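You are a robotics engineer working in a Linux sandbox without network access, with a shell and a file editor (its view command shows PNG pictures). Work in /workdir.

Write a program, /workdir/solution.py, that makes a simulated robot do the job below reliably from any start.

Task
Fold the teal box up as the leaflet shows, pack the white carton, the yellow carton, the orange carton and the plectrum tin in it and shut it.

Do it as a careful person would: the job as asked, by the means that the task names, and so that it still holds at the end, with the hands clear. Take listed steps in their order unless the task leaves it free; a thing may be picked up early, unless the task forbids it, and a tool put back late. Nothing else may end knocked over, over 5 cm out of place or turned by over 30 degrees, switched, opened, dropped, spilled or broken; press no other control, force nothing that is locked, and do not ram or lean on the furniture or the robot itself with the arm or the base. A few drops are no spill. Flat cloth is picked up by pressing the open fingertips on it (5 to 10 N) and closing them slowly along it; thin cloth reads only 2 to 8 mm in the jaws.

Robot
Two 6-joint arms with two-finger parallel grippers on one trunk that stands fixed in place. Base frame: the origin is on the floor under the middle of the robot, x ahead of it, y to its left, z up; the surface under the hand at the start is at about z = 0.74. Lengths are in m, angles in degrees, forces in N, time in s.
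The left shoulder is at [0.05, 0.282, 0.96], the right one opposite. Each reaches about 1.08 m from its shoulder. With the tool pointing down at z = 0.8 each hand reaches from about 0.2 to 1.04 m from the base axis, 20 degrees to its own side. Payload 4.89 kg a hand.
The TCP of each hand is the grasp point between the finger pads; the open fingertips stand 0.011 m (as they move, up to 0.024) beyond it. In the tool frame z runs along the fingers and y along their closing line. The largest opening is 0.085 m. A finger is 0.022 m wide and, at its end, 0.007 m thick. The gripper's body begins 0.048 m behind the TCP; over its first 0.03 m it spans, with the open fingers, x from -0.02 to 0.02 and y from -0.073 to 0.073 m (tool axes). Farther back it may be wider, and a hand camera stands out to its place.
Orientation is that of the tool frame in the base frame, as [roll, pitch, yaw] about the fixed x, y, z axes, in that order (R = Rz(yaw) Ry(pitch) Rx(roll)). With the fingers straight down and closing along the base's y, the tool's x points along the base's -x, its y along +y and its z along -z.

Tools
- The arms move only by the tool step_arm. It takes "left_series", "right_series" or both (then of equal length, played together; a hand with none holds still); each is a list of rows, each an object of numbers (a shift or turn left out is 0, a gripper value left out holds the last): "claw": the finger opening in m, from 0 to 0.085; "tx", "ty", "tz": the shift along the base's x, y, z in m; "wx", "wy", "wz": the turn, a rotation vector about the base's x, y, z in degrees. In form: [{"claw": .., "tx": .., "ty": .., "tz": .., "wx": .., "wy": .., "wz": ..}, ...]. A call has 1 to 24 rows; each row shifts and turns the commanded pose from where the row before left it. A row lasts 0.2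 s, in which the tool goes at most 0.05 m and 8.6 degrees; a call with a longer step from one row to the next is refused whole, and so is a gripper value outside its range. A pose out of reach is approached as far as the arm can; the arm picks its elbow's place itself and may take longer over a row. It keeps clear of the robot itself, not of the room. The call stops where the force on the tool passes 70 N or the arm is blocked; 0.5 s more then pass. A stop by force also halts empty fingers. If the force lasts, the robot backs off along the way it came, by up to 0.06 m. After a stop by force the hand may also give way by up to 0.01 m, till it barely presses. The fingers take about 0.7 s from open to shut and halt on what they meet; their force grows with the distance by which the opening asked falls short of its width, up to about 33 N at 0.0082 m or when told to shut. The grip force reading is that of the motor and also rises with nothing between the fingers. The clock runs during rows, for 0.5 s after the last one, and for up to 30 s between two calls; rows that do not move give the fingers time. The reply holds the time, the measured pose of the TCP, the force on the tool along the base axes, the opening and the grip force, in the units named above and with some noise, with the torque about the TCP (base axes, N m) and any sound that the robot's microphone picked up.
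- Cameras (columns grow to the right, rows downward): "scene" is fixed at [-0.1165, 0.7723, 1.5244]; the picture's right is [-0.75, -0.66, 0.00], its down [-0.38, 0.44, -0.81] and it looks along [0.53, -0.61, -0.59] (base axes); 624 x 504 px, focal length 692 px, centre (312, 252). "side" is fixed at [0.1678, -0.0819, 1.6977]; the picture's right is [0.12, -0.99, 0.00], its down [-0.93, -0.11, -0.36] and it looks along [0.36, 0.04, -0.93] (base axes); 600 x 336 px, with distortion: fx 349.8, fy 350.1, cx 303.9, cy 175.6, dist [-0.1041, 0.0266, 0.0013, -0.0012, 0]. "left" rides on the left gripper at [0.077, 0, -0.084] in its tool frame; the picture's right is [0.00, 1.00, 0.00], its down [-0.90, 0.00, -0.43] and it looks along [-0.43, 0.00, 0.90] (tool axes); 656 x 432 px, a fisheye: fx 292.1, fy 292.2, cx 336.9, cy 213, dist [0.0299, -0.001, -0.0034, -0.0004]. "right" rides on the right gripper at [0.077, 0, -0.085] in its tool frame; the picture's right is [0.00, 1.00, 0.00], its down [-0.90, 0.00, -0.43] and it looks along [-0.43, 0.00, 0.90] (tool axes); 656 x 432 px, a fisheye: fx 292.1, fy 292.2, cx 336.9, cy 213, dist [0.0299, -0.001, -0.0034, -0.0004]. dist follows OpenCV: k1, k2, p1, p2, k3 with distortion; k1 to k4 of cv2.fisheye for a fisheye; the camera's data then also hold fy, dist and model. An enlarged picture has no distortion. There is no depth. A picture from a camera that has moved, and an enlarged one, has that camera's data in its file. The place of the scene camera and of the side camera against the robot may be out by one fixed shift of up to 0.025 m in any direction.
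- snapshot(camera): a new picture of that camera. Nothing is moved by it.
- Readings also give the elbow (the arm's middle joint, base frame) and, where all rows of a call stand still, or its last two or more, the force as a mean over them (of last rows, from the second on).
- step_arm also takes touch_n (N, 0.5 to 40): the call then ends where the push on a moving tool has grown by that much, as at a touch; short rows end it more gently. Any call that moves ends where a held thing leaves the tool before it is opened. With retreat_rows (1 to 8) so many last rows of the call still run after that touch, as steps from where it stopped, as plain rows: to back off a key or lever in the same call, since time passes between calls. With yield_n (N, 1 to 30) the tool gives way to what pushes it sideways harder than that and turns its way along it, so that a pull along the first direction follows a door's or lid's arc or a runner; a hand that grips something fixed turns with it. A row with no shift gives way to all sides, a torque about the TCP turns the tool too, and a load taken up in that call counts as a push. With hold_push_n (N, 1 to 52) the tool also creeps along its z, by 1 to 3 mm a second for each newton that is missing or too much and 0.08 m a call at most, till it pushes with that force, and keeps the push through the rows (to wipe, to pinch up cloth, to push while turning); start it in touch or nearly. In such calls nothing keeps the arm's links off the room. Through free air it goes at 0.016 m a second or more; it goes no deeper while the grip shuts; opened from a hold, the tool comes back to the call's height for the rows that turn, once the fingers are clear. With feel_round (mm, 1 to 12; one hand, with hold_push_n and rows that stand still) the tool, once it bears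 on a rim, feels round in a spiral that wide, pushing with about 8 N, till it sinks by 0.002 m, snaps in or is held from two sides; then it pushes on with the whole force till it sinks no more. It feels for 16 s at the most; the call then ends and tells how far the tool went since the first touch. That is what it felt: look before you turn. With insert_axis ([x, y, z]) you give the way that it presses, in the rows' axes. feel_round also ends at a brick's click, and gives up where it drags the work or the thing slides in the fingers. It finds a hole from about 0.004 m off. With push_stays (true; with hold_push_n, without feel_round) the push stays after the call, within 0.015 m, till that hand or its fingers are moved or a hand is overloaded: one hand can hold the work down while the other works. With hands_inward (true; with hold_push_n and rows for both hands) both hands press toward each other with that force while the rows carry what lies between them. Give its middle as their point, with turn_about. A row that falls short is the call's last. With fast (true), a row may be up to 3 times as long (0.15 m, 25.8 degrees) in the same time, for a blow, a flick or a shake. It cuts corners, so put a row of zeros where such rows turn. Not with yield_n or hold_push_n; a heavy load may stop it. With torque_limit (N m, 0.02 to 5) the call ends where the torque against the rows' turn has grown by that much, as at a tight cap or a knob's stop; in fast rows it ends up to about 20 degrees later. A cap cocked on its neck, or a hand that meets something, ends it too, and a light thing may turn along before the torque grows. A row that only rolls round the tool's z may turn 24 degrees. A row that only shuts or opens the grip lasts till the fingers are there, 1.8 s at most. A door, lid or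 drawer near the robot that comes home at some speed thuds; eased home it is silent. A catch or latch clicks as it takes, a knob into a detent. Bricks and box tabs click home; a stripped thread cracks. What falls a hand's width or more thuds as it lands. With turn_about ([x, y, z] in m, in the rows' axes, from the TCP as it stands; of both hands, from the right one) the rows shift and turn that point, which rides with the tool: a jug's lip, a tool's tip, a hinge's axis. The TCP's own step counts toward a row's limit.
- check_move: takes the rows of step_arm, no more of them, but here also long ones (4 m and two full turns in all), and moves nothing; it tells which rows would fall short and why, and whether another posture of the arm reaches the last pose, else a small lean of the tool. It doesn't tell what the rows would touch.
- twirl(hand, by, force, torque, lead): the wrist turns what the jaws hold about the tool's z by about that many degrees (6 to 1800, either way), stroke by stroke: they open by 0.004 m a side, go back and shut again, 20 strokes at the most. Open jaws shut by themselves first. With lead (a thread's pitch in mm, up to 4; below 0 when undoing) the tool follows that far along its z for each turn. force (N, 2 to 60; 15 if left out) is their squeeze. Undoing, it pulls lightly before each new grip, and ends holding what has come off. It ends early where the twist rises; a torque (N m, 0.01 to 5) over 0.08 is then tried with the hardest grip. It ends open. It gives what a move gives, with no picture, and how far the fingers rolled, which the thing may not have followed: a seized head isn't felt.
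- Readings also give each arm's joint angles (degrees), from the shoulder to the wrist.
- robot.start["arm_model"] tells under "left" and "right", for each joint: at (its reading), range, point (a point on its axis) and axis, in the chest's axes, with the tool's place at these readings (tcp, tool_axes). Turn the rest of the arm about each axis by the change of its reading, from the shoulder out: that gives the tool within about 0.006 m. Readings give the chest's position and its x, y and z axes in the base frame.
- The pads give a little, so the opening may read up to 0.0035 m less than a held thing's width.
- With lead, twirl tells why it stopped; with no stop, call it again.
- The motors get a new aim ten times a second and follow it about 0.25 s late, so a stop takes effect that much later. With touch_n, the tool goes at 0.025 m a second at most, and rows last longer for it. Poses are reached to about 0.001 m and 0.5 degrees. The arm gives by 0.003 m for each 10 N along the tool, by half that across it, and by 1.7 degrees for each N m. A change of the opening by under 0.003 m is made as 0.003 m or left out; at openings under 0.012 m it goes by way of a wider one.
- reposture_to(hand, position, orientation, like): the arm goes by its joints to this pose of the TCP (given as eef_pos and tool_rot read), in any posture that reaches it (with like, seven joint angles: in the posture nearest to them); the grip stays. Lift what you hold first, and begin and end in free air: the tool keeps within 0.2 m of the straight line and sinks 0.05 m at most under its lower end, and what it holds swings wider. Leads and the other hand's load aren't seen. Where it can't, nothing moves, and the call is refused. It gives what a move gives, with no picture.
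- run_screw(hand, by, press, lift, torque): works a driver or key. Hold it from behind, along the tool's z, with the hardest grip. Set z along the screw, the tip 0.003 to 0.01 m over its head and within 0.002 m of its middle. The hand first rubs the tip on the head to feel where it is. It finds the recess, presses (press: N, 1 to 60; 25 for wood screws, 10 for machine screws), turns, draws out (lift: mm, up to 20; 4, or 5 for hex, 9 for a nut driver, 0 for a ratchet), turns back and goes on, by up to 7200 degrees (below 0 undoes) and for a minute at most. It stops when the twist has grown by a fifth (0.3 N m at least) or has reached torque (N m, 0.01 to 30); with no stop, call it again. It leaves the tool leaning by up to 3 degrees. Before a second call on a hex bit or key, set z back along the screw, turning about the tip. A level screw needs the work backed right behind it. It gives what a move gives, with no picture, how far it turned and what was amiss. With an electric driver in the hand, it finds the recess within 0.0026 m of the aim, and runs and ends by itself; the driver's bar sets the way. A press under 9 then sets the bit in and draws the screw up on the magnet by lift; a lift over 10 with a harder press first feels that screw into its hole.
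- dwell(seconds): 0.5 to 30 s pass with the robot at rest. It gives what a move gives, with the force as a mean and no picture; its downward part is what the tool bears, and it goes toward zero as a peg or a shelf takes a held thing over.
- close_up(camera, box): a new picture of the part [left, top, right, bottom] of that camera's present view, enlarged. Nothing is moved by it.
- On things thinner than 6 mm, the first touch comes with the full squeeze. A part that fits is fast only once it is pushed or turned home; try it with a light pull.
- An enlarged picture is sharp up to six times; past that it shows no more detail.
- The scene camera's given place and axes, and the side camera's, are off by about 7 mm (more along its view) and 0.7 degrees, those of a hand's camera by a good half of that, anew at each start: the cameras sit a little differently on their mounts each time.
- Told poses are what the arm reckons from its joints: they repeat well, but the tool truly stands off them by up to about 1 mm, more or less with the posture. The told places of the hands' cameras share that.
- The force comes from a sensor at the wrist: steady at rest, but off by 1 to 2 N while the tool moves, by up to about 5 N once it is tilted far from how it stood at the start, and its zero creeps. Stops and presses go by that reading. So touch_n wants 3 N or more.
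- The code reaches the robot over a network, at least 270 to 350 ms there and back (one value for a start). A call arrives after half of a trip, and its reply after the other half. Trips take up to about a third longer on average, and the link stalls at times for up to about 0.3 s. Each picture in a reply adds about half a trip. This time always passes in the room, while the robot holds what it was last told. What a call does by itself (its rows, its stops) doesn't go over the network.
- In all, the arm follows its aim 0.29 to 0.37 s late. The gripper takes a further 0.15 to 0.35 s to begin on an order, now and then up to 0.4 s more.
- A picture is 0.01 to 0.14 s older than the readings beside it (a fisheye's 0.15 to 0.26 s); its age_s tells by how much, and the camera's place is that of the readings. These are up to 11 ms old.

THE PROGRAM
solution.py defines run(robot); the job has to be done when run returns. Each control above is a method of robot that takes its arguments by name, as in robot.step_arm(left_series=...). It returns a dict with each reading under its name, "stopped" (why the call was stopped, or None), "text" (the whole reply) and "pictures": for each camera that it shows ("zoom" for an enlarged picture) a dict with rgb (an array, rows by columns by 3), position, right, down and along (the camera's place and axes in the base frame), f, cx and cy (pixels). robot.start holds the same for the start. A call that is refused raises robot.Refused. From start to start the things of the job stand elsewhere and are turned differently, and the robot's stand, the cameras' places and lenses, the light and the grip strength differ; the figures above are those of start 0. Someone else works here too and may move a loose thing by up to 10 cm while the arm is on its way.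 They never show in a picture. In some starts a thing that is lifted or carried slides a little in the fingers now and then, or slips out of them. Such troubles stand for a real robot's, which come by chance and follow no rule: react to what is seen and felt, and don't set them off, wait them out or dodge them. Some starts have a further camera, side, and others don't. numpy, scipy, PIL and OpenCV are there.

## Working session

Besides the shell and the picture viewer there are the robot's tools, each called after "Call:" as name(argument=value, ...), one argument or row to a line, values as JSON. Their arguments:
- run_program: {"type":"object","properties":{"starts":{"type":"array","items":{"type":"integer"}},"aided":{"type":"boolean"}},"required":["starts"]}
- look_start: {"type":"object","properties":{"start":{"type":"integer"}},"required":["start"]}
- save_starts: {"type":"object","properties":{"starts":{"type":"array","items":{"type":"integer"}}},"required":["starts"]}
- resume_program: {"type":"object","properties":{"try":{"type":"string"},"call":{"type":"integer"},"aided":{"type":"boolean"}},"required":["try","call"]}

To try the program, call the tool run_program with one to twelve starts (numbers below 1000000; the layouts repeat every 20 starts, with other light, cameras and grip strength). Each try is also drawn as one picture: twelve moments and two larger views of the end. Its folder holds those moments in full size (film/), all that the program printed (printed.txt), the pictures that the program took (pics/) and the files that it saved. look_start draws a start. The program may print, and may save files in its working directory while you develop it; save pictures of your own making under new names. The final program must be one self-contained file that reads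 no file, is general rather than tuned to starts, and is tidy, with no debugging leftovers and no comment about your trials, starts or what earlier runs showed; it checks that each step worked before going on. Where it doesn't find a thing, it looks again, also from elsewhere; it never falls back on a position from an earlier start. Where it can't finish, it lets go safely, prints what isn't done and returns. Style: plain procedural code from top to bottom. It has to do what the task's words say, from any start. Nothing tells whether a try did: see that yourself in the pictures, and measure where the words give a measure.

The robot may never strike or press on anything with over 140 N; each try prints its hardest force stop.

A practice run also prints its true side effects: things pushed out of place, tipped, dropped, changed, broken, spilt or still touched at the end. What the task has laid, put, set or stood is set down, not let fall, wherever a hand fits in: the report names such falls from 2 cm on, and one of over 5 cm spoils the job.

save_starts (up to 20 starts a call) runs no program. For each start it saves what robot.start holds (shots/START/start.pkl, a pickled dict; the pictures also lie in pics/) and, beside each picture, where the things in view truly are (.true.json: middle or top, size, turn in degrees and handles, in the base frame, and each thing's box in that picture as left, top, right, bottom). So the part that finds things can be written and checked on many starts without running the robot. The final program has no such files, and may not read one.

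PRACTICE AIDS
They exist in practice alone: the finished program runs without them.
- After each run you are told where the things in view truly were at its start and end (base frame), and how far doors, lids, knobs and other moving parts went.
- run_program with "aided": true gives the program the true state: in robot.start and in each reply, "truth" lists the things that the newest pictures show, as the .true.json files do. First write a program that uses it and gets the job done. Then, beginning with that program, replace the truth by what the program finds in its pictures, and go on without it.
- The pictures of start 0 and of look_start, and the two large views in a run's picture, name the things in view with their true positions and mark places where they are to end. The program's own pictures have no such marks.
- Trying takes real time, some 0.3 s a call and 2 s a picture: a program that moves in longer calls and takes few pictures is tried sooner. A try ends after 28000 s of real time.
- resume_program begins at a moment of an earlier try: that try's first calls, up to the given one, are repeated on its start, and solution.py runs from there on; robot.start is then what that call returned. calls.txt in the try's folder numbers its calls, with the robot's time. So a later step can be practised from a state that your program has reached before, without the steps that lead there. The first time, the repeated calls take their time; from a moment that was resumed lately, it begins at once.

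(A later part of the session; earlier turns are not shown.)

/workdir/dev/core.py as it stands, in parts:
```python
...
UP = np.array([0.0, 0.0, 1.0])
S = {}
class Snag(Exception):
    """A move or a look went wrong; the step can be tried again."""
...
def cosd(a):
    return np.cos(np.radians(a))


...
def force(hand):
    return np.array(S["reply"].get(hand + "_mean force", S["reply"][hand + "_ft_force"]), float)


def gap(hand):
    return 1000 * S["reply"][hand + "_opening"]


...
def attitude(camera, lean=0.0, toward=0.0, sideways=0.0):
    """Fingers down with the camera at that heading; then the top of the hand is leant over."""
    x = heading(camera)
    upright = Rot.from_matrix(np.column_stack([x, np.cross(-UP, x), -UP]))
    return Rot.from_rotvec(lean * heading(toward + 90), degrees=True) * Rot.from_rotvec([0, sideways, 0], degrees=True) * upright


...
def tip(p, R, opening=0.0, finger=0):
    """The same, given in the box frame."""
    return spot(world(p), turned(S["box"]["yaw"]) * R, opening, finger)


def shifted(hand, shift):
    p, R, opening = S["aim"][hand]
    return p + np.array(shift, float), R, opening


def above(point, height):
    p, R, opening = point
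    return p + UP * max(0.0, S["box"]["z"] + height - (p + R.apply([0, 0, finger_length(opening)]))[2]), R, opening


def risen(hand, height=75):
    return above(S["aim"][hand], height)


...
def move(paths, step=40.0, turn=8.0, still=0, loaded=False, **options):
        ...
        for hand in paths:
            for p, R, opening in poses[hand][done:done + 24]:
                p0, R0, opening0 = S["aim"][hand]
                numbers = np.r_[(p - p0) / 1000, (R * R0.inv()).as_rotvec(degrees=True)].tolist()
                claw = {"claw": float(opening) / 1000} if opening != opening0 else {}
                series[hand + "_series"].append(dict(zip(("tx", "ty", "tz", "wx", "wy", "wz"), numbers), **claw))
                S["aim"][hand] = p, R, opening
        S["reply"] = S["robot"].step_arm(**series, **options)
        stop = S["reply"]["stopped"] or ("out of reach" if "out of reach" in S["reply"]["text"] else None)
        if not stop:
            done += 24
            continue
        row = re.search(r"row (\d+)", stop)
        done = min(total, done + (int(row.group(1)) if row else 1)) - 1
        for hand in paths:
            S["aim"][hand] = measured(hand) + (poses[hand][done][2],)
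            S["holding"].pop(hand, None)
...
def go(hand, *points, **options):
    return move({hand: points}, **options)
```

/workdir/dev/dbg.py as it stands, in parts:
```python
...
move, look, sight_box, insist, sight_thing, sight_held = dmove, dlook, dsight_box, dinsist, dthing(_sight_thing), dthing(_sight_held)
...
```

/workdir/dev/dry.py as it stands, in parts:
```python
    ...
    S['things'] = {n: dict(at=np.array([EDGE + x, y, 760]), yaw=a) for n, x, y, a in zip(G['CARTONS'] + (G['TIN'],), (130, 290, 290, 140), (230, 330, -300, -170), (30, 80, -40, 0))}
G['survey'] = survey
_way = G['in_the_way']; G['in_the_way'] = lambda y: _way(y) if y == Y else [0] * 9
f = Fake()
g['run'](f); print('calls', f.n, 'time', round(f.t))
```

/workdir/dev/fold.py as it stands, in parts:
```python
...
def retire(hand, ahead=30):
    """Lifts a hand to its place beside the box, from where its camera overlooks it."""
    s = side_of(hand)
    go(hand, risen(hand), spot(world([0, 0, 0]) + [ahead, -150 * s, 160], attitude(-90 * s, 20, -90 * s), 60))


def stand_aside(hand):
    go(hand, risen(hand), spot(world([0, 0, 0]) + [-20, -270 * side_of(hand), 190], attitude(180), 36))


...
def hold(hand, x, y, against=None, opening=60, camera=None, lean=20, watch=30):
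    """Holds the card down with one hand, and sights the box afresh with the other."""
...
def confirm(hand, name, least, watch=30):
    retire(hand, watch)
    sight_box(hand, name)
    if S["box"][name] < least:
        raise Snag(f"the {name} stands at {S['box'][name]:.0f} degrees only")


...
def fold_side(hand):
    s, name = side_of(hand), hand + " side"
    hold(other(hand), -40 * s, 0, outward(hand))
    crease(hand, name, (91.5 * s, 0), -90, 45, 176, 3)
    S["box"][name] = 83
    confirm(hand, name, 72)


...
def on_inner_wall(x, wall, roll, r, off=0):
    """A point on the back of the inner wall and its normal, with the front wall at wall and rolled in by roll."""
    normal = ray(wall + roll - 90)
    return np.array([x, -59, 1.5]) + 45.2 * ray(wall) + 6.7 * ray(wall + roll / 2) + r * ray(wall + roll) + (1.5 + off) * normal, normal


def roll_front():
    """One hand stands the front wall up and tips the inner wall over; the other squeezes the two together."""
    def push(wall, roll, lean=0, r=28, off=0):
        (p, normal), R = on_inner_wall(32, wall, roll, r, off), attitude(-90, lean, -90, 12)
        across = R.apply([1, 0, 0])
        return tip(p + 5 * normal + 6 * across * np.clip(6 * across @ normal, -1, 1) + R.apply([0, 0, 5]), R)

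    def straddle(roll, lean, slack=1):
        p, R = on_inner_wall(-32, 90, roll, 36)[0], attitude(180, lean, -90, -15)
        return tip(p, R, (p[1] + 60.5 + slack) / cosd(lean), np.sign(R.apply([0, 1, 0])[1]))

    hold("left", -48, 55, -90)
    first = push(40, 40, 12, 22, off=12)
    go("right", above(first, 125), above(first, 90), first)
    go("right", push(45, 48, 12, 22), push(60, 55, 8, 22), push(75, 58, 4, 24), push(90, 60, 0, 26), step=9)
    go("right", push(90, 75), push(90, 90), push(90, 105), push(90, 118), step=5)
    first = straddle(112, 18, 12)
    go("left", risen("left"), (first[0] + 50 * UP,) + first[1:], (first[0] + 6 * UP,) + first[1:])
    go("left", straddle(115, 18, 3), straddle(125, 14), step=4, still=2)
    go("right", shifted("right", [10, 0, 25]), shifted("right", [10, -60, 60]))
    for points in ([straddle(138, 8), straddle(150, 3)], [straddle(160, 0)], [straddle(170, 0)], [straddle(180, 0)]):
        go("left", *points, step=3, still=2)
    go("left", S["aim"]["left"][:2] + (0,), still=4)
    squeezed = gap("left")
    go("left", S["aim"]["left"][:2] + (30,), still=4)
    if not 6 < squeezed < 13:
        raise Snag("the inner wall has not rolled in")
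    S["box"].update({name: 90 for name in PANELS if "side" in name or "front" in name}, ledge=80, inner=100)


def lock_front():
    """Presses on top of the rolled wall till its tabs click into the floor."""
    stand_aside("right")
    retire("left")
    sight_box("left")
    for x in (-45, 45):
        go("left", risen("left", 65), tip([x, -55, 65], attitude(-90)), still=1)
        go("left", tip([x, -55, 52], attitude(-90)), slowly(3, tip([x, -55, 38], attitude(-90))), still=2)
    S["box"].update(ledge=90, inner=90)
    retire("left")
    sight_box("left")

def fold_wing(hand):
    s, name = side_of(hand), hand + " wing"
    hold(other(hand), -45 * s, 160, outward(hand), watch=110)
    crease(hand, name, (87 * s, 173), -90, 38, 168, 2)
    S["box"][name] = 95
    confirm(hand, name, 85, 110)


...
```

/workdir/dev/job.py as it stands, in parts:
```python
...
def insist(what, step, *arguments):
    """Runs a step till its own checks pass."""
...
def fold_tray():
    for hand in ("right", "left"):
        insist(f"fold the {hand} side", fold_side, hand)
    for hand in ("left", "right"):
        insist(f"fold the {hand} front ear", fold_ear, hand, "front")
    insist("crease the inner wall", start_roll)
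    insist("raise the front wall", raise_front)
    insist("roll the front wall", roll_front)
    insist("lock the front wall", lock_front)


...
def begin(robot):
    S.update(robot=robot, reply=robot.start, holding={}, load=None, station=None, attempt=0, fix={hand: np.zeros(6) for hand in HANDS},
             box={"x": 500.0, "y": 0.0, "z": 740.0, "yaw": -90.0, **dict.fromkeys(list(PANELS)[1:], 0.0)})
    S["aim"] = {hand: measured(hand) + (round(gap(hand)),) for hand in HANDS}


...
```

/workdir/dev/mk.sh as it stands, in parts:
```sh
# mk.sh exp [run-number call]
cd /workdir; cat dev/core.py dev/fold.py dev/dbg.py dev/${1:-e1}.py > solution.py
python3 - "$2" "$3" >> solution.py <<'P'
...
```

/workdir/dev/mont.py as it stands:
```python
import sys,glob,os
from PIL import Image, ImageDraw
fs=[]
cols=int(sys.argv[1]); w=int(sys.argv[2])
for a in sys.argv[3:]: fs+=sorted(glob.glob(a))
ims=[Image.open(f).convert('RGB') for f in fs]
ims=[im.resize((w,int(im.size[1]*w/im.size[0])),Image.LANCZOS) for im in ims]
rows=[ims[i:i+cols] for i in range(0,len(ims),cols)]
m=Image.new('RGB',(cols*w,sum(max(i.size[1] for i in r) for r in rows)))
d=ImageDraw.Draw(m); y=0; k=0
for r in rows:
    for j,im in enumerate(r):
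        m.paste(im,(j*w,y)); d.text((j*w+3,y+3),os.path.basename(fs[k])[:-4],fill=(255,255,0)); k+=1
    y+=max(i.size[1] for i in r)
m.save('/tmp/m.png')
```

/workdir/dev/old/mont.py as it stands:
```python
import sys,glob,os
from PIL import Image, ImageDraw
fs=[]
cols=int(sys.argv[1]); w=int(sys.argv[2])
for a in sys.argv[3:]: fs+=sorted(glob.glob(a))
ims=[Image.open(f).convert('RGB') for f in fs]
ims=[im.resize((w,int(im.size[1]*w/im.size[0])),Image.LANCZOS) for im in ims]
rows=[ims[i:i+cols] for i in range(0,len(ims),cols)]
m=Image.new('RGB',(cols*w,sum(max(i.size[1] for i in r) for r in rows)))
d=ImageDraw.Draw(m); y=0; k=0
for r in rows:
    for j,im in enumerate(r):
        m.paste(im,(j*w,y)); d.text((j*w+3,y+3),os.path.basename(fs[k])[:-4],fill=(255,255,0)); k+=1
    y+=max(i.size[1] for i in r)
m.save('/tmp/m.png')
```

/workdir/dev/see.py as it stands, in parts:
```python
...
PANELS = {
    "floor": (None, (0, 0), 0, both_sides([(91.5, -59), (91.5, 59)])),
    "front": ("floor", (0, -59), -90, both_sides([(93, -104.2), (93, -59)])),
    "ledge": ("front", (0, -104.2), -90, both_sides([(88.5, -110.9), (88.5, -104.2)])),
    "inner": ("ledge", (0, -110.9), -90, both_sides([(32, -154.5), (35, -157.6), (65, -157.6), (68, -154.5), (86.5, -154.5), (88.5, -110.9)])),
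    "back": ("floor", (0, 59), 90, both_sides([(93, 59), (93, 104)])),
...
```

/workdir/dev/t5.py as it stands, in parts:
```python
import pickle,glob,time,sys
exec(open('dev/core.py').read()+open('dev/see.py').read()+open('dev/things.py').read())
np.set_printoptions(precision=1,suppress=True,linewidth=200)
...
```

```bash
cd /workdir; cut -c1-230 runs/050_start20/log.txt | tail -75
```

```text
#114 t=244.4 prise<crease r [  15.6 -142.8    4.3] err [0. 0. 0.] F [0.6 0.7 0.6] o 36.0 | hold [-2.6  3.5 30.3] STOP stopped in row 4 (right hand): the force on the tool changed by as much as was asked; the commanded pose now l 
#115 t=246.2 prise<crease r [  16.1 -134.3    4.1] err [ 1.1 -3.7  0.3] F [  2.5 -10.9   5.5] o 38.2 | hold [-2.5  4.3 29.6] 
#116 t=247.4 prise<crease r [  16.  -133.9    4.3] err [ 1.  -4.4  0.4] F [  2.7 -13.2   3.9] o 38.9 | hold [-2.4  4.5 29.4] 
#117 t=250.2 prise<crease r [  16.3 -116.6   39.4] err [ 1.3 -3.9  2.1] F [  3.4 -12.    8.3] o 38.5 | hold [-1.6  7.  28.7] 
#118 t=251.9 prise<crease r [  16.1 -144.4   36.8] err [ 1.  -0.1  0.3] F [0.4 0.6 0.2] o 36.0 | hold [-1.8  6.6 29.4] 
#119 t=256.1 bend<crease r [ 16.1 -87.5  37.7] err [ 1.  -2.1 -0.9] F [-0.7 -5.  -0.8] o 36.7 | hold [-1.5  6.6 29.2] 
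#120 <> x=522.0 y=2.0 yaw=-89.0 LFE=86.8 inner=58.1 ledge=38.5 RFE=86.8 LS=87.4 RS=88.5 LBE=-40.6 RBE=-40.7
#121 t=258.8 bend<crease r [  16.2 -127.2   78.3] err [1.2 0.6 0.2] F [ 0.5  0.4 -0.3] o 36.0 | hold [-0.2 10.  27.7] 
#122 t=261.2 retire<confirm r [150.9  29.2 160.3] err [0.6 0.3 0.3] F [-0.1 -0.5  0.6] o 60.1 | hold [-0.6  9.2 28.8] 
#123 BOX confirm<start_roll [525.    4.3 -87. ] moved [4.1 3.4 2.6] err [-0.  -0.7  0. ] ledge=23(17) inner=23(29) LS=87 LFE=87 LBE=-41 RS=88 RFE=87 RBE=-41
== 8 raise the front wall
#124 t=263.1 retire<hold r [152.4  21.9 160.4] err [ 1.  -0.1  0.4] F [-0.4 -1.1  1.1] o 60.1 | hold [ 0.8  9.4 28. ] 
#125 t=268.1 press_on<hold l [-47.7  54.7   6.5] err [ 0.   0.  -0.4] F [0.2 0.5 9. ] o 61.2 
#126 t=270.1 press_on<hold l [-47.6  53.9   5.9] err [ 0.4 -1.  -1.9] F [ 1.4  0.1 25.8] o 64.8 
#127 BOX hold<raise_front [523.7   5.2 -86.9] moved [-1.3  0.8  0. ] err [-0.3 -0.8  0.1] ledge=23 inner=23 LS=87 LFE=87 LBE=-41 RS=88 RFE=87 RBE=-41
#128 t=273.6 raise_front<insist r [  16.  -111.6   21.7] err [ 1.   0.1 -0.4] F [1.  0.7 0.3] o 69.8 | hold [ 1.6 -0.7 32. ] 
#129 t=275.2 raise_front<insist r [  15.9 -114.1   22. ] err [ 1.  -2.3 -0.1] F [ 0.9 -3.1  0.4] o 3.2 | hold [ 1.3 -0.2 31.6] 
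#130 t=279.8 raise_front<insist r [ 16.  -64.8  66.3] err [ 0.9 -1.1 -0.8] F [ 0.4 -4.4  0. ] o 2.9 | hold [ 1.2 -0.5 32.1] 
#131 t=282.6 raise_front<insist r [ 16.7 -96.7 103.4] err [ 1.7  0.3 -0.1] F [ 0.4  1.  -0.2] o 70.9 | hold [ 0.7  0.3 31.3] 
#132 t=284.9 retire<confirm r [152.5  22.2 160.5] err [1.  0.3 0.3] F [ 0.1 -0.3  0.6] o 60.8 | hold [ 1.1 -0.4 31.8] 
#133 BOX confirm<raise_front [523.7   5.4 -86.9] moved [-0.   0.3 -0. ] err [-0.3 -0.6  0.1] front=37 ledge=18 inner=25 LS=87 LFE=87 LBE=-41 RS=88 RFE=87 RBE=-41
== 9 roll the front wall
#134 t=286.9 retire<hold r [152.9  22.6 160.8] err [1.4 0.6 0.6] F [-0.2 -0.3  0.7] o 60.8 | hold [ 1.4  0.  31.8] 
#135 BOX hold<roll_front [523.8   5.5 -87. ] moved [ 0.1  0.1 -0. ] err [-0.2 -0.5  0. ] front=37 ledge=18 inner=25 LS=87 LFE=87 LBE=-41 RS=88 RFE=87 RBE=-41
#136 t=291.2 roll_front<insist r [  32.5 -123.6   48.8] err [1.5 0.3 0. ] F [ 0.7 -0.   0.7] o 0.0 | hold [ 1.7 -0.2 31.9] 
#137 t=293.0 roll_front<insist r [  32.4 -102.5   56.6] err [1.4 1.1 0.6] F [ 1.  -2.   1.5] o 0.0 | hold [ 0.9 -0.1 31.9] 
#138 <> x=524.0 y=6.0 yaw=-87.0 inner=28.7 ledge=18.0 LBE=-40.6 LS=87.4 RFE=86.8 front=47.8 LFE=86.8
#139 t=295.3 roll_front<insist r [ 32.4 -84.8  64.4] err [ 1.4  0.8 -0.4] F [ 0.6 -1.4  0.6] o 0.0 | hold [ 1.2 -0.4 31.8] 
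#140 <> x=524.0 y=6.0 yaw=-87.0 inner=30.2 ledge=19.8 LBE=-40.6 LS=87.4 RFE=87.2 front=63.8 LFE=86.8
#141 t=297.7 roll_front<insist r [ 32.2 -71.5  67. ] err [1.4 0.6 0.9] F [ 0.2 -2.   0.5] o 0.0 | hold [ 1.5  0.1 31. ] 
#142 <> x=524.0 y=6.0 yaw=-87.0 inner=34.8 ledge=23.5 LBE=-40.6 LS=87.3 RFE=88.1 front=73.4 RS=88.2 LFE=87.8
#143 t=299.8 roll_front<insist r [ 32.8 -62.3  65.6] err [1.9 0.7 1.4] F [-2.2 -2.4  3.3] o 0.0 | hold [ 1.6 -0.9 32.3] 
#144 <> x=524.0 y=6.0 yaw=-87.0 inner=41.3 ledge=28.6 LBE=-40.6 RFE=88.6 LS=87.3 front=79.0 RS=88.2 LFE=88.4
#145 t=301.7 roll_front<insist r [ 32.8 -55.7  62.5] err [2.  1.6 1.7] F [-2.4 -2.1  6.9] o 0.0 | hold [ 1.3 -0.4 31.9] 
#146 <> x=524.0 y=6.0 yaw=-87.0 inner=47.8 ledge=33.4 LBE=-40.6 RFE=89.0 LS=87.3 front=82.9 RS=88.2 LFE=88.9
#147 t=303.6 roll_front<insist r [ 32.7 -50.7  59.3] err [1.8 1.9 2.6] F [-3.2 -1.   7.5] o 0.0 | hold [ 1.5 -0.1 31.6] 
#148 <> x=524.0 y=6.0 yaw=-87.0 inner=51.8 ledge=36.5 LBE=-40.6 RFE=89.4 LS=87.3 front=87.3 RS=88.2 LFE=89.3
#149 t=305.5 roll_front<insist r [ 32.8 -47.1  57.2] err [2.  0.3 4.7] F [-0.5 -7.6 14.7] o 0.0 | hold [ 0.8  3.9 32.1] 
#150 <> x=524.0 y=6.0 yaw=-87.0 inner=51.9 ledge=39.0 LBE=-40.6 RFE=90.1 LS=87.3 front=90.6 RS=88.2 LFE=90.1
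#151 t=307.4 roll_front<insist r [ 32.8 -39.3  46.4] err [2.  1.4 1.2] F [-1.9 -1.8  5.7] o 0.0 | hold [ 0.1  1.  30.8] 
#152 <> x=524.0 y=6.0 yaw=-87.0 inner=55.2 ledge=58.7 RFE=90.1 LBE=-40.6 front=90.6 LS=87.8 RS=88.2 LFE=90.5
#154 t=311.8 roll_front<insist l [-31.9 -46.6  35.9] err [ 0.  -0.7  0.2] F [-0.3 -0.2  0.2] o 55.4 
#155 <> x=524.0 y=6.0 yaw=-87.0 ledge=59.6 LFE=89.9 inner=52.3 front=90.4 RFE=89.8 RS=88.2 LS=87.9 RBE=-40.7 LBE=-40.6
#156 t=314.4 roll_front<insist l [-31.3 -41.5  26.4] err [0.6 0.6 0.8] F [-0.4 -0.1  3. ] o 40.0 
#157 <> x=524.0 y=6.0 yaw=-87.0 LFE=90.0 ledge=69.6 inner=53.8 front=90.5 RFE=90.0 RS=88.3 LS=88.3 RBE=-40.7 LBE=-40.6
#158 t=317.1 roll_front<insist r [ 57.  -53.5  70.5] err [2.1 1.5 0.5] F [0.  0.2 0.5] o 0.0 
#159 <> x=524.0 y=6.0 yaw=-87.0 LFE=89.8 ledge=70.0 inner=53.7 front=90.3 RFE=89.8 LS=88.3 RS=88.3 LBE=-40.6 RBE=-40.7
#161 t=321.3 roll_front<insist l [-32.3 -47.4  18.5] err [-0.3 -0.   1.2] F [0.6 1.2 2.4] o 28.8 
#162 <> x=525.0 y=6.0 yaw=-87.0 LFE=89.4 ledge=82.6 inner=66.6 front=87.5 RFE=89.4 LS=88.8 RS=88.8 LBE=-40.6 RBE=-40.7
#163 t=323.4 roll_front<insist l [-31.9 -49.8  15.4] err [0.2 0.1 0.8] F [-0.3  0.3  2.3] o 24.1 
#164 <> x=523.0 y=5.0 yaw=-87.0 LFE=89.5 ledge=84.4 inner=72.8 front=88.4 RFE=89.5 LS=88.8 RS=88.8 LBE=-40.6 RBE=-40.7
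#165 t=326.3 roll_front<insist l [-32.  -52.1  14.5] err [0.  0.7 2.4] F [1.5 2.  4.7] o 18.7 
#166 <> x=524.0 y=6.0 yaw=-87.0 LFE=89.5 ledge=83.4 inner=81.7 front=88.5 RFE=89.5 LS=89.0 RS=89.0 LBE=-40.6 RBE=-40.7
#167 t=328.6 roll_front<insist l [-32.  -54.5  14.5] err [-0.1  1.6  3.8] F [-0.6  3.2 10. ] o 13.7 
#168 <> x=524.0 y=6.0 yaw=-87.0 LFE=89.6 ledge=72.0 inner=101.4 front=89.2 RFE=89.6 LS=89.0 RS=89.0 LBE=-40.6 RBE=-40.7
#169 t=331.6 roll_front<insist l [-32.5 -55.6  13.9] err [-0.5  0.6  3.2] F [0.3 0.9 8.8] o 9.4 
#170 <> x=524.0 y=6.0 yaw=-87.0 LFE=89.6 ledge=71.8 inner=108.4 front=89.9 RFE=89.6 LS=89.0 RS=89.0 LBE=-40.6 RBE=-40.7
#171 t=334.3 roll_front<insist r [ 56.8 -53.4  54.9] err [1.9 1.6 0.9] F [ 0.3 -0.4  1.1] o 0.0 
#172 <> x=524.0 y=6.0 yaw=-87.0 LFE=89.6 ledge=72.0 inner=108.2 front=89.9 RFE=89.6 LS=89.0 RS=89.0 RBE=-40.7 LBE=-40.6
#173 t=336.4 roll_front<insist r [ 56.6 -53.4  50.8] err [1.7 1.6 0.8] F [ 0.2 -0.5  0.8] o 0.0 
#174 <> x=524.0 y=6.0 yaw=-87.0 LFE=89.6 ledge=72.0 inner=108.2 front=89.9 RFE=89.6 LS=89.0 RS=89.0 RBE=-40.7 LBE=-40.6
#175 t=338.5 roll_front<insist r [ 56.9 -53.5  50.3] err [2.  1.5 3.3] F [ 0.1 -1.   5.7] o 0.0 
#176 <> x=524.0 y=6.0 yaw=-87.0 LFE=89.6 ledge=72.1 inner=108.1 front=89.9 RFE=89.6 LS=89.0 RS=89.0 RBE=-40.7 LBE=-40.6
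#177 t=340.6 roll_front<insist r [ 56.9 -53.4  49.9] err [2.1 1.6 5.9] F [ 0.6 -2.4 12.2] o 0.0 
#178 <> x=524.0 y=6.0 yaw=-87.0 LFE=89.6 ledge=72.2 inner=108.0 front=90.0 RFE=89.6 RS=89.0 LS=89.0 RBE=-40.7 LBE=-40.6
#179 t=342.7 roll_front<insist r [ 56.8 -53.   49.8] err [2.  1.9 8.8] F [ 1.2 -4.  19.3] o 0.0 
#180 <> x=524.0 y=6.0 yaw=-87.0 LFE=89.7 ledge=74.0 inner=106.3 front=90.1 RFE=89.7 RS=89.0 LS=89.0 RBE=-40.7 LBE=-40.6
#181 t=344.9 roll_front<insist r [ 56.8 -52.8  48.9] err [ 2.   2.1 10.9] F [ 1.9 -5.4 25.8] o 0.0 heard: click, click
#182 <> x=524.0 y=6.0 yaw=-87.0 LFE=89.8 ledge=79.7 inner=100.8 front=90.3 RFE=89.8 RS=89.0 LS=89.0 RBE=-40.7 LBE=-40.6
#183 t=346.7 roll_front<insist r [ 56.8 -53.8  70.7] err [1.8 1.2 0.7] F [-0.5 -0.1  0.5] o 0.0 
#184 t=349.5 roll_front<insist l [-32.9 -55.7  13.7] err [-0.7  0.4  2.2] F [ 0.   0.4 -0.8] o 30.2 
#185 <> x=524.0 y=6.0 yaw=-87.0 LFE=89.6 ledge=79.1 inner=99.8 front=89.5 RFE=89.6 LS=89.0 RS=89.0 LBE=-40.6 RBE=-40.7
PRINT The job is not done: x
#186 t=353.8 stand_aside<stand_back l [-271.    -5.4  190.2] err [-0.4  0.3  0.2] F [ 0.2 -0.5 -0.7] o 36.4 
#187 t=356.2 stand_aside<stand_back r [270.3 -32.9 190.9] err [1.8 1.4 0.9] F [0.1 0.4 0.4] o 36.0 
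```

```bash
cd /workdir; ls runs | tail -30; ls dev/old; cat dev/e3.py; cat dev/last.sh
```

```text
033_start14
034_start14
035_start14
036_start14
037_start20
037_start21
037_start22
037_start23
037_start24
037_start25
037_start27
037_start29
037_start31
037_start32
037_start35
037_start38
038_start20
039_start20
040_start20
040_start25
041_start20
042_start20
043_start20
044_start20
045_start20
046_start20
047_start20
048_start20
049_start20
050_start20
core.py
dbg.py
dry.py
e1.py
e2.py
e3.py
fold.py
lay.py
lib0.py
mont.py
see.py
t1.py
t2.py
t3.py
t4.py
t5.py
things.py
util.py
def run(robot):
    begin(robot, [0, 0, 740], 0)
    T = {t["name"]: t for t in robot.start["truth"]}
    shots = []
    def snap(tag, hands=HANDS):
        for h in hands:
            r = robot.snapshot(camera=h)
            T.update({t["name"]: t for t in r["truth"]})
            shots.append((tag, h, r["pictures"][h], [S["reply"][h + "_eef_pos"], S["reply"][h + "_tool_rot"]]))
    move({h: [tip([470, -190 * side_of(h), 345], attitude(180, 12, 0), 85)] for h in HANDS}, still=1); snap("A")
    move({h: [tip([650, -190 * side_of(h), 345], attitude(180, 8, 0), 85)] for h in HANDS}, still=1); snap("B")
    b = T["teal box"]
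    c = np.array([1000 * b["centre"][0], 1000 * b["centre"][1], 0]) + 45 * heading(b["yaw"] + 90)
    move({h: [tip(c + [-20, -110 * side_of(h), 215], attitude(-90 * side_of(h), 0, 0), 85)] for h in HANDS}, still=1); snap("C")
    move({h: [tip(c + [-60, -150 * side_of(h), 190], attitude(180, 15, -90 * side_of(h)), 85)] for h in HANDS}, still=1); snap("D")
    for names in (("white carton", "orange carton"), ("yellow carton", "plectrum tin")):
        for z in (130, 50):
            move({h: [tip([1000 * T[n]["centre"][0], 1000 * T[n]["centre"][1], z], attitude(180 + ((T[n]["yaw"] + 90) % 180 - 90 if "carton" in n else 0)), 70)] for h, n in zip(HANDS, names)}, still=1)
            snap(names[0][0] + str(z))
        move({h: [rise(h, 130)] for h in HANDS})
    import pickle
    pickle.dump((shots, T), open("survey.pkl", "wb"))
cd /workdir; d=$(ls -d runs/* | tail -1); date; cut -c1-${3:-260} $d/log.txt; python3 dev/mont.py ${1:-5} ${2:-320} "$d/pics/*zoom.png"
```

```bash
cd /workdir; cp dev/fold.py dev/old/fold2.py; python3 - <<'E'
import re
s=open('dev/fold.py').read()
a=s.index('def roll_front():'); b=s.index('def fold_wing(hand):')
s=s[:a]+'''def roll_front():
    """One hand stands the front wall up and tips the inner wall over; the other squeezes the two together."""
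    def push(wall, roll, lean, r, off=0):
        (p, normal), R = on_inner_wall(32, wall, roll, r, off), attitude(-90, lean, -90, 12)
        return tip(p + 5 * normal + R.apply([6, 0, 5]), R)

    def straddle(roll, lean, slack=1):
        p, R = on_inner_wall(-32, 90, roll, 36)[0], attitude(180, lean, -90, -15)
        return tip(p, R, (p[1] + 60.5 + slack) / cosd(lean), np.sign(R.apply([0, 1, 0])[1]))

    hold("left", -48, 55, -90)
    first = push(40, 40, 12, 22, off=12)
    go("right", above(first, 125), above(first, 90), first)
    go("right", push(45, 48, 12, 22), push(60, 52, 4, 22), push(70, 60, -8, 20), push(75, 72, -16, 19), push(78, 84, -20, 18),
       push(80, 96, -22, 18), push(83, 106, -24, 19), push(88, 118, -26, 21), step=4)
    if np.linalg.norm(force("right")) > 25:
        raise Snag("the inner wall is caught on the ears")
    first = straddle(112, 18, 12)
    go("left", risen("left"), (first[0] + 50 * UP,) + first[1:], (first[0] + 6 * UP,) + first[1:])
    go("left", straddle(115, 18, 3), straddle(125, 14), step=4, still=2)
    go("right", shifted("right", [5, -5, 30]), tip([55, -55, 70], attitude(-90, 0, 0, 14)), step=20)
    for points in ([straddle(138, 8), straddle(150, 3)], [straddle(160, 0)], [straddle(170, 0)], [straddle(180, 0)]):
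        go("left", *points, step=3, still=2)
    go("left", S["aim"]["left"][:2] + (0,), still=4)
    locked = 6 < gap("left") < 13 and lock_front()
    go("left", S["aim"]["left"][:2] + (30,), still=4)
    if not locked:
        raise Snag("the tabs have not clicked into the floor")
    S["box"].update({name: 90 for name in PANELS if "side" in name or "front" in name}, ledge=80, inner=100)
    stand_aside("right")
    retire("left")
    sight_box("left")


def lock_front():
    """Presses on top of the squeezed wall, harder and harder. True once its tabs have clicked."""
    R = attitude(-90, 0, 0, 14)
    go("right", tip([55, -55, 52], R))
    for z in (38, 35, 32, 29):
        go("right", tip([55, -55, z], R), step=2.5, still=2)
        if S["clicks"] >= 2:
            break
    go("right", tip([55, -55, 70], R))
    return S["clicks"] >= 2


'''+s[b:]
s=s.replace('''    S["box"][name] = 83
    confirm(hand, name, 72)''','''    S["box"].update({name: 91, f"{hand} front ear": -41, f"{hand} back ear": -41})
    confirm(hand, name, 82)''')
open('dev/fold.py','w').write(s)
s=open('dev/core.py').read()
s=s.replace('''        stop = S["reply"]["stopped"] or''','''        S["clicks"] += sum(line.count("click") for line in re.findall(r"heard:.*", S["reply"]["text"]))
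        stop = S["reply"]["stopped"] or''')
open('dev/core.py','w').write(s)
s=open('dev/job.py').read()
s=s.replace('''    insist("lock the front wall", lock_front)\n''','').replace('load=None, station=None, attempt=0,','load=None, station=None, attempt=0, clicks=0,')
open('dev/job.py','w').write(s)
s=open('dev/dry.py').read()
s=s.replace("G['survey'] = survey","G['survey'] = survey\n_lock = G['lock_front']\ndef lock():\n    S['clicks'] = 2; return _lock()\nG['lock_front'] = lock")
open('dev/dry.py','w').write(s)
E
python3 dev/mk.py final; python3 dev/dry.py 12 340 830 0; grep -h heard runs/0[34]*/log.txt | sed 's/.*heard/heard/' | sort | uniq -c
```

```text
158  {'left side': (3, 'l', 'link1')} press_on:516 < hold:527
159  {'left side': (3, 'l', 'link1')} press_on:517 < hold:527
177  {'left side': (2, 'l', 'link1')} put_down:870 < pack:922
178  {'left side': (2, 'l', 'link1')} let_go:883 < put_down:873
179  {'left side': (4, 'l', 'finger1')} let_go:884 < put_down:873
180  {'left side': (4, 'l', 'finger1')} put_down:875 < pack:922
204  {'right side': (4, 'r', 'link-1')} put_down:870 < pack:922
205  {'right side': (2, 'r', 'link-1')} let_go:883 < put_down:873
211  {'right side': (6, 'r', 'finger-1')} close_ranks:932 < fill:1040
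224  {'ledge': (2, 'r', 'link1'), 'inner': (1, 'r', 'link1'), 'right back ear': (2, 'r', 'link-1'), 'right front ear': (5, 'r', 'link1'), 'front': (7, 'r', 'link1')} put_down:870 < pack:922
225  {'front': (3, 'r', 'link1'), 'ledge': (1, 'r', 'link1'), 'inner': (2, 'r', 'link1'), 'right front ear': (2, 'r', 'link1'), 'right back ear': (1, 'r', 'link-1')} let_go:883 < put_down:873
226  {'front': (6, 'r', 'link1'), 'ledge': (3, 'r', 'link1'), 'inner': (5, 'r', 'link1'), 'right front ear': (7, 'r', 'link1'), 'right back ear': (7, 'r', 'link-1')} let_go:884 < put_down:873
229  {'front': (3, 'l', 'finger1'), 'ledge': (2, 'l', 'finger1'), 'inner': (4, 'l', 'finger1'), 'left front ear': (6, 'l', 'finger1')} press_on:516 < shut_lid:795
230  {'front': (3, 'l', 'finger1'), 'ledge': (2, 'l', 'finger1'), 'inner': (4, 'l', 'finger1'), 'left front ear': (6, 'l', 'finger1')} press_on:517 < shut_lid:795
236 (9, 'row 8/8', 'L link-1', 'R smallbox')  shut_lid:804
237 (9, 'row 1/10', 'L link-1', 'R smallbox')  shut_lid:805
238 (9, 'row 5/9', 'L link-1', 'R smallbox')  shut_lid:806
239 (9, 'row 1/7', 'L link-1', 'R smallbox')  stand_aside:509 < shut_lid:807
The box is folded, packed and shut.
calls 243 time 640
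```

```bash
cd /workdir; python3 dev/mk.py aided from=050_start20:8
```

```text
050_start20 call 133 t 284.9 ['133 285.3 s snapshot']
```

Call:
resume_program(
  try="050_start20",
  call=133,
  aided=true,
)

```text
start 20: the program ran to its end; ended at 690 s after 180 calls; force stops 0; side effects: none; picture: runs/051_start20/film.png
truly, at the start (base frame, m): teal box middle [0.498, 0.055, 0.742], turned -99.0 degrees; white carton middle [0.418, 0.225, 0.75], turned 33.0 degrees; teal box inside top [0.5, 0.055, 0.743], turned -99.0 degrees; yellow carton middle [0.521, 0.242, 0.75], turned -2.0 degrees; orange carton middle [0.574, -0.253, 0.75], turned 80.0 degrees; plectrum tin middle [0.453, -0.338, 0.748], turned 120.0 degrees; teal box left lid wing middle [0.673, 0.132, 0.742], turned to 0.0 degrees (shut 90.0, open 0.0); teal box left back ear middle [0.596, 0.155, 0.742], turned to 0.0 degrees (shut 90.0, open 0.0); teal box left side middle [0.516, 0.168, 0.742], turned to -0.0 degrees (shut 90.0, open 0.0); teal box right back ear middle [0.56, -0.07, 0.742], turned to 0.0 degrees (shut 90.0, open 0.0); teal box right lid wing middle [0.641, -0.072, 0.742], turned to 0.0 degrees (shut 90.0, open 0.0); teal box lid middle [0.654, 0.03, 0.742], turned to 0.0 degrees (shut 90.0, open 0.0); teal box back wall middle [0.579, 0.043, 0.742], turned to 0.0 degrees (shut 90.0, open 0.0); teal box left front ear middle [0.433, 0.181, 0.742], turned to -0.0 degrees (shut 90.0, open 0.0); teal box lid flap middle [0.726, 0.019, 0.741], turned to 0.0 degrees (shut 90.0, open 0.0); teal box right side middle [0.48, -0.057, 0.742], turned to -0.0 degrees (shut 90.0, open 0.0)
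truly, at the end (base frame, m): teal box middle [0.498, 0.002, 0.741], turned -92.0 degrees; white carton middle [0.502, 0.057, 0.753], turned -2.0 degrees; teal box inside top [0.499, 0.002, 0.743], turned -92.0 degrees; yellow carton middle [0.498, 0.008, 0.753], turned -2.0 degrees; orange carton middle [0.499, -0.174, 0.75], turned 6.0 degrees; plectrum tin middle [0.453, -0.338, 0.748], turned 120.0 degrees; teal box left side middle [0.501, 0.093, 0.764], turned to 90.8 degrees (shut 90.0, open 0.0); teal box right side middle [0.494, -0.089, 0.764], turned to 90.8 degrees (shut 90.0, open 0.0); teal box right lid wing middle [0.62, -0.09, 0.82], turned to 90.0 degrees (shut 90.0, open 0.0); teal box left lid wing middle [0.627, 0.084, 0.82], turned to 90.7 degrees (shut 90.0, open 0.0); teal box left front ear middle [0.444, 0.066, 0.764], turned to 89.6 degrees (shut 90.0, open 0.0); teal box right front ear middle [0.439, -0.059, 0.764], turned to 89.6 degrees (shut 90.0, open 0.0); teal box right back ear middle [0.552, -0.066, 0.764], turned to 86.8 degrees (shut 90.0, open 0.0); teal box left back ear middle [0.557, 0.065, 0.764], turned to 86.8 degrees (shut 90.0, open 0.0); teal box wall top middle [0.442, 0.004, 0.787], turned to 80.4 degrees (shut 90.0, open 0.0); teal box inner wall middle [0.445, 0.004, 0.766], turned to 98.5 degrees (shut 90.0, open 0.0)
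truly, parts that move: teal box left lid wing turns from 90 (shut) to 0 (open) degrees: 0 at the start, 0 to 165.4 on the way, 90.7 at the end; teal box left back ear turns from 90 (shut) to 0 (open) degrees: 0 at the start, -77.4 to 148.7 on the way, 86.8 at the end; teal box left side turns from 90 (shut) to 0 (open) degrees: -0 at the start, -0 to 160.4 on the way, 90.8 at the end; teal box right back ear turns from 90 (shut) to 0 (open) degrees: 0 at the start, -76.8 to 148.9 on the way, 86.8 at the end; teal box right lid wing turns from 90 (shut) to 0 (open) degrees: 0 at the start, 0 to 168.3 on the way, 90 at the end; teal box lid turns from 90 (shut) to 0 (open) degrees: 0 at the start, -3.6 to 3.3 on the way, 0.2 at the end; teal box back wall turns from 90 (shut) to 0 (open) degrees: 0 at the start, -0.1 to 83.9 on the way, 40.2 at the end; teal box left front ear turns from 90 (shut) to 0 (open) degrees: -0 at the start, -77.5 to 152.5 on the way, 89.6 at the end
Trying again to pack the orange carton: stopped in row 13 (right hand): the held thing left the tool; the commanded pose is now the measured one
Trying again to pack the orange carton: the orange carton is not in sight
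Trying again to pack the orange carton: the orange carton is not in sight
Trying again to pack the orange carton: the orange carton is not in sight
The job is not done: could not pack the orange carton
```

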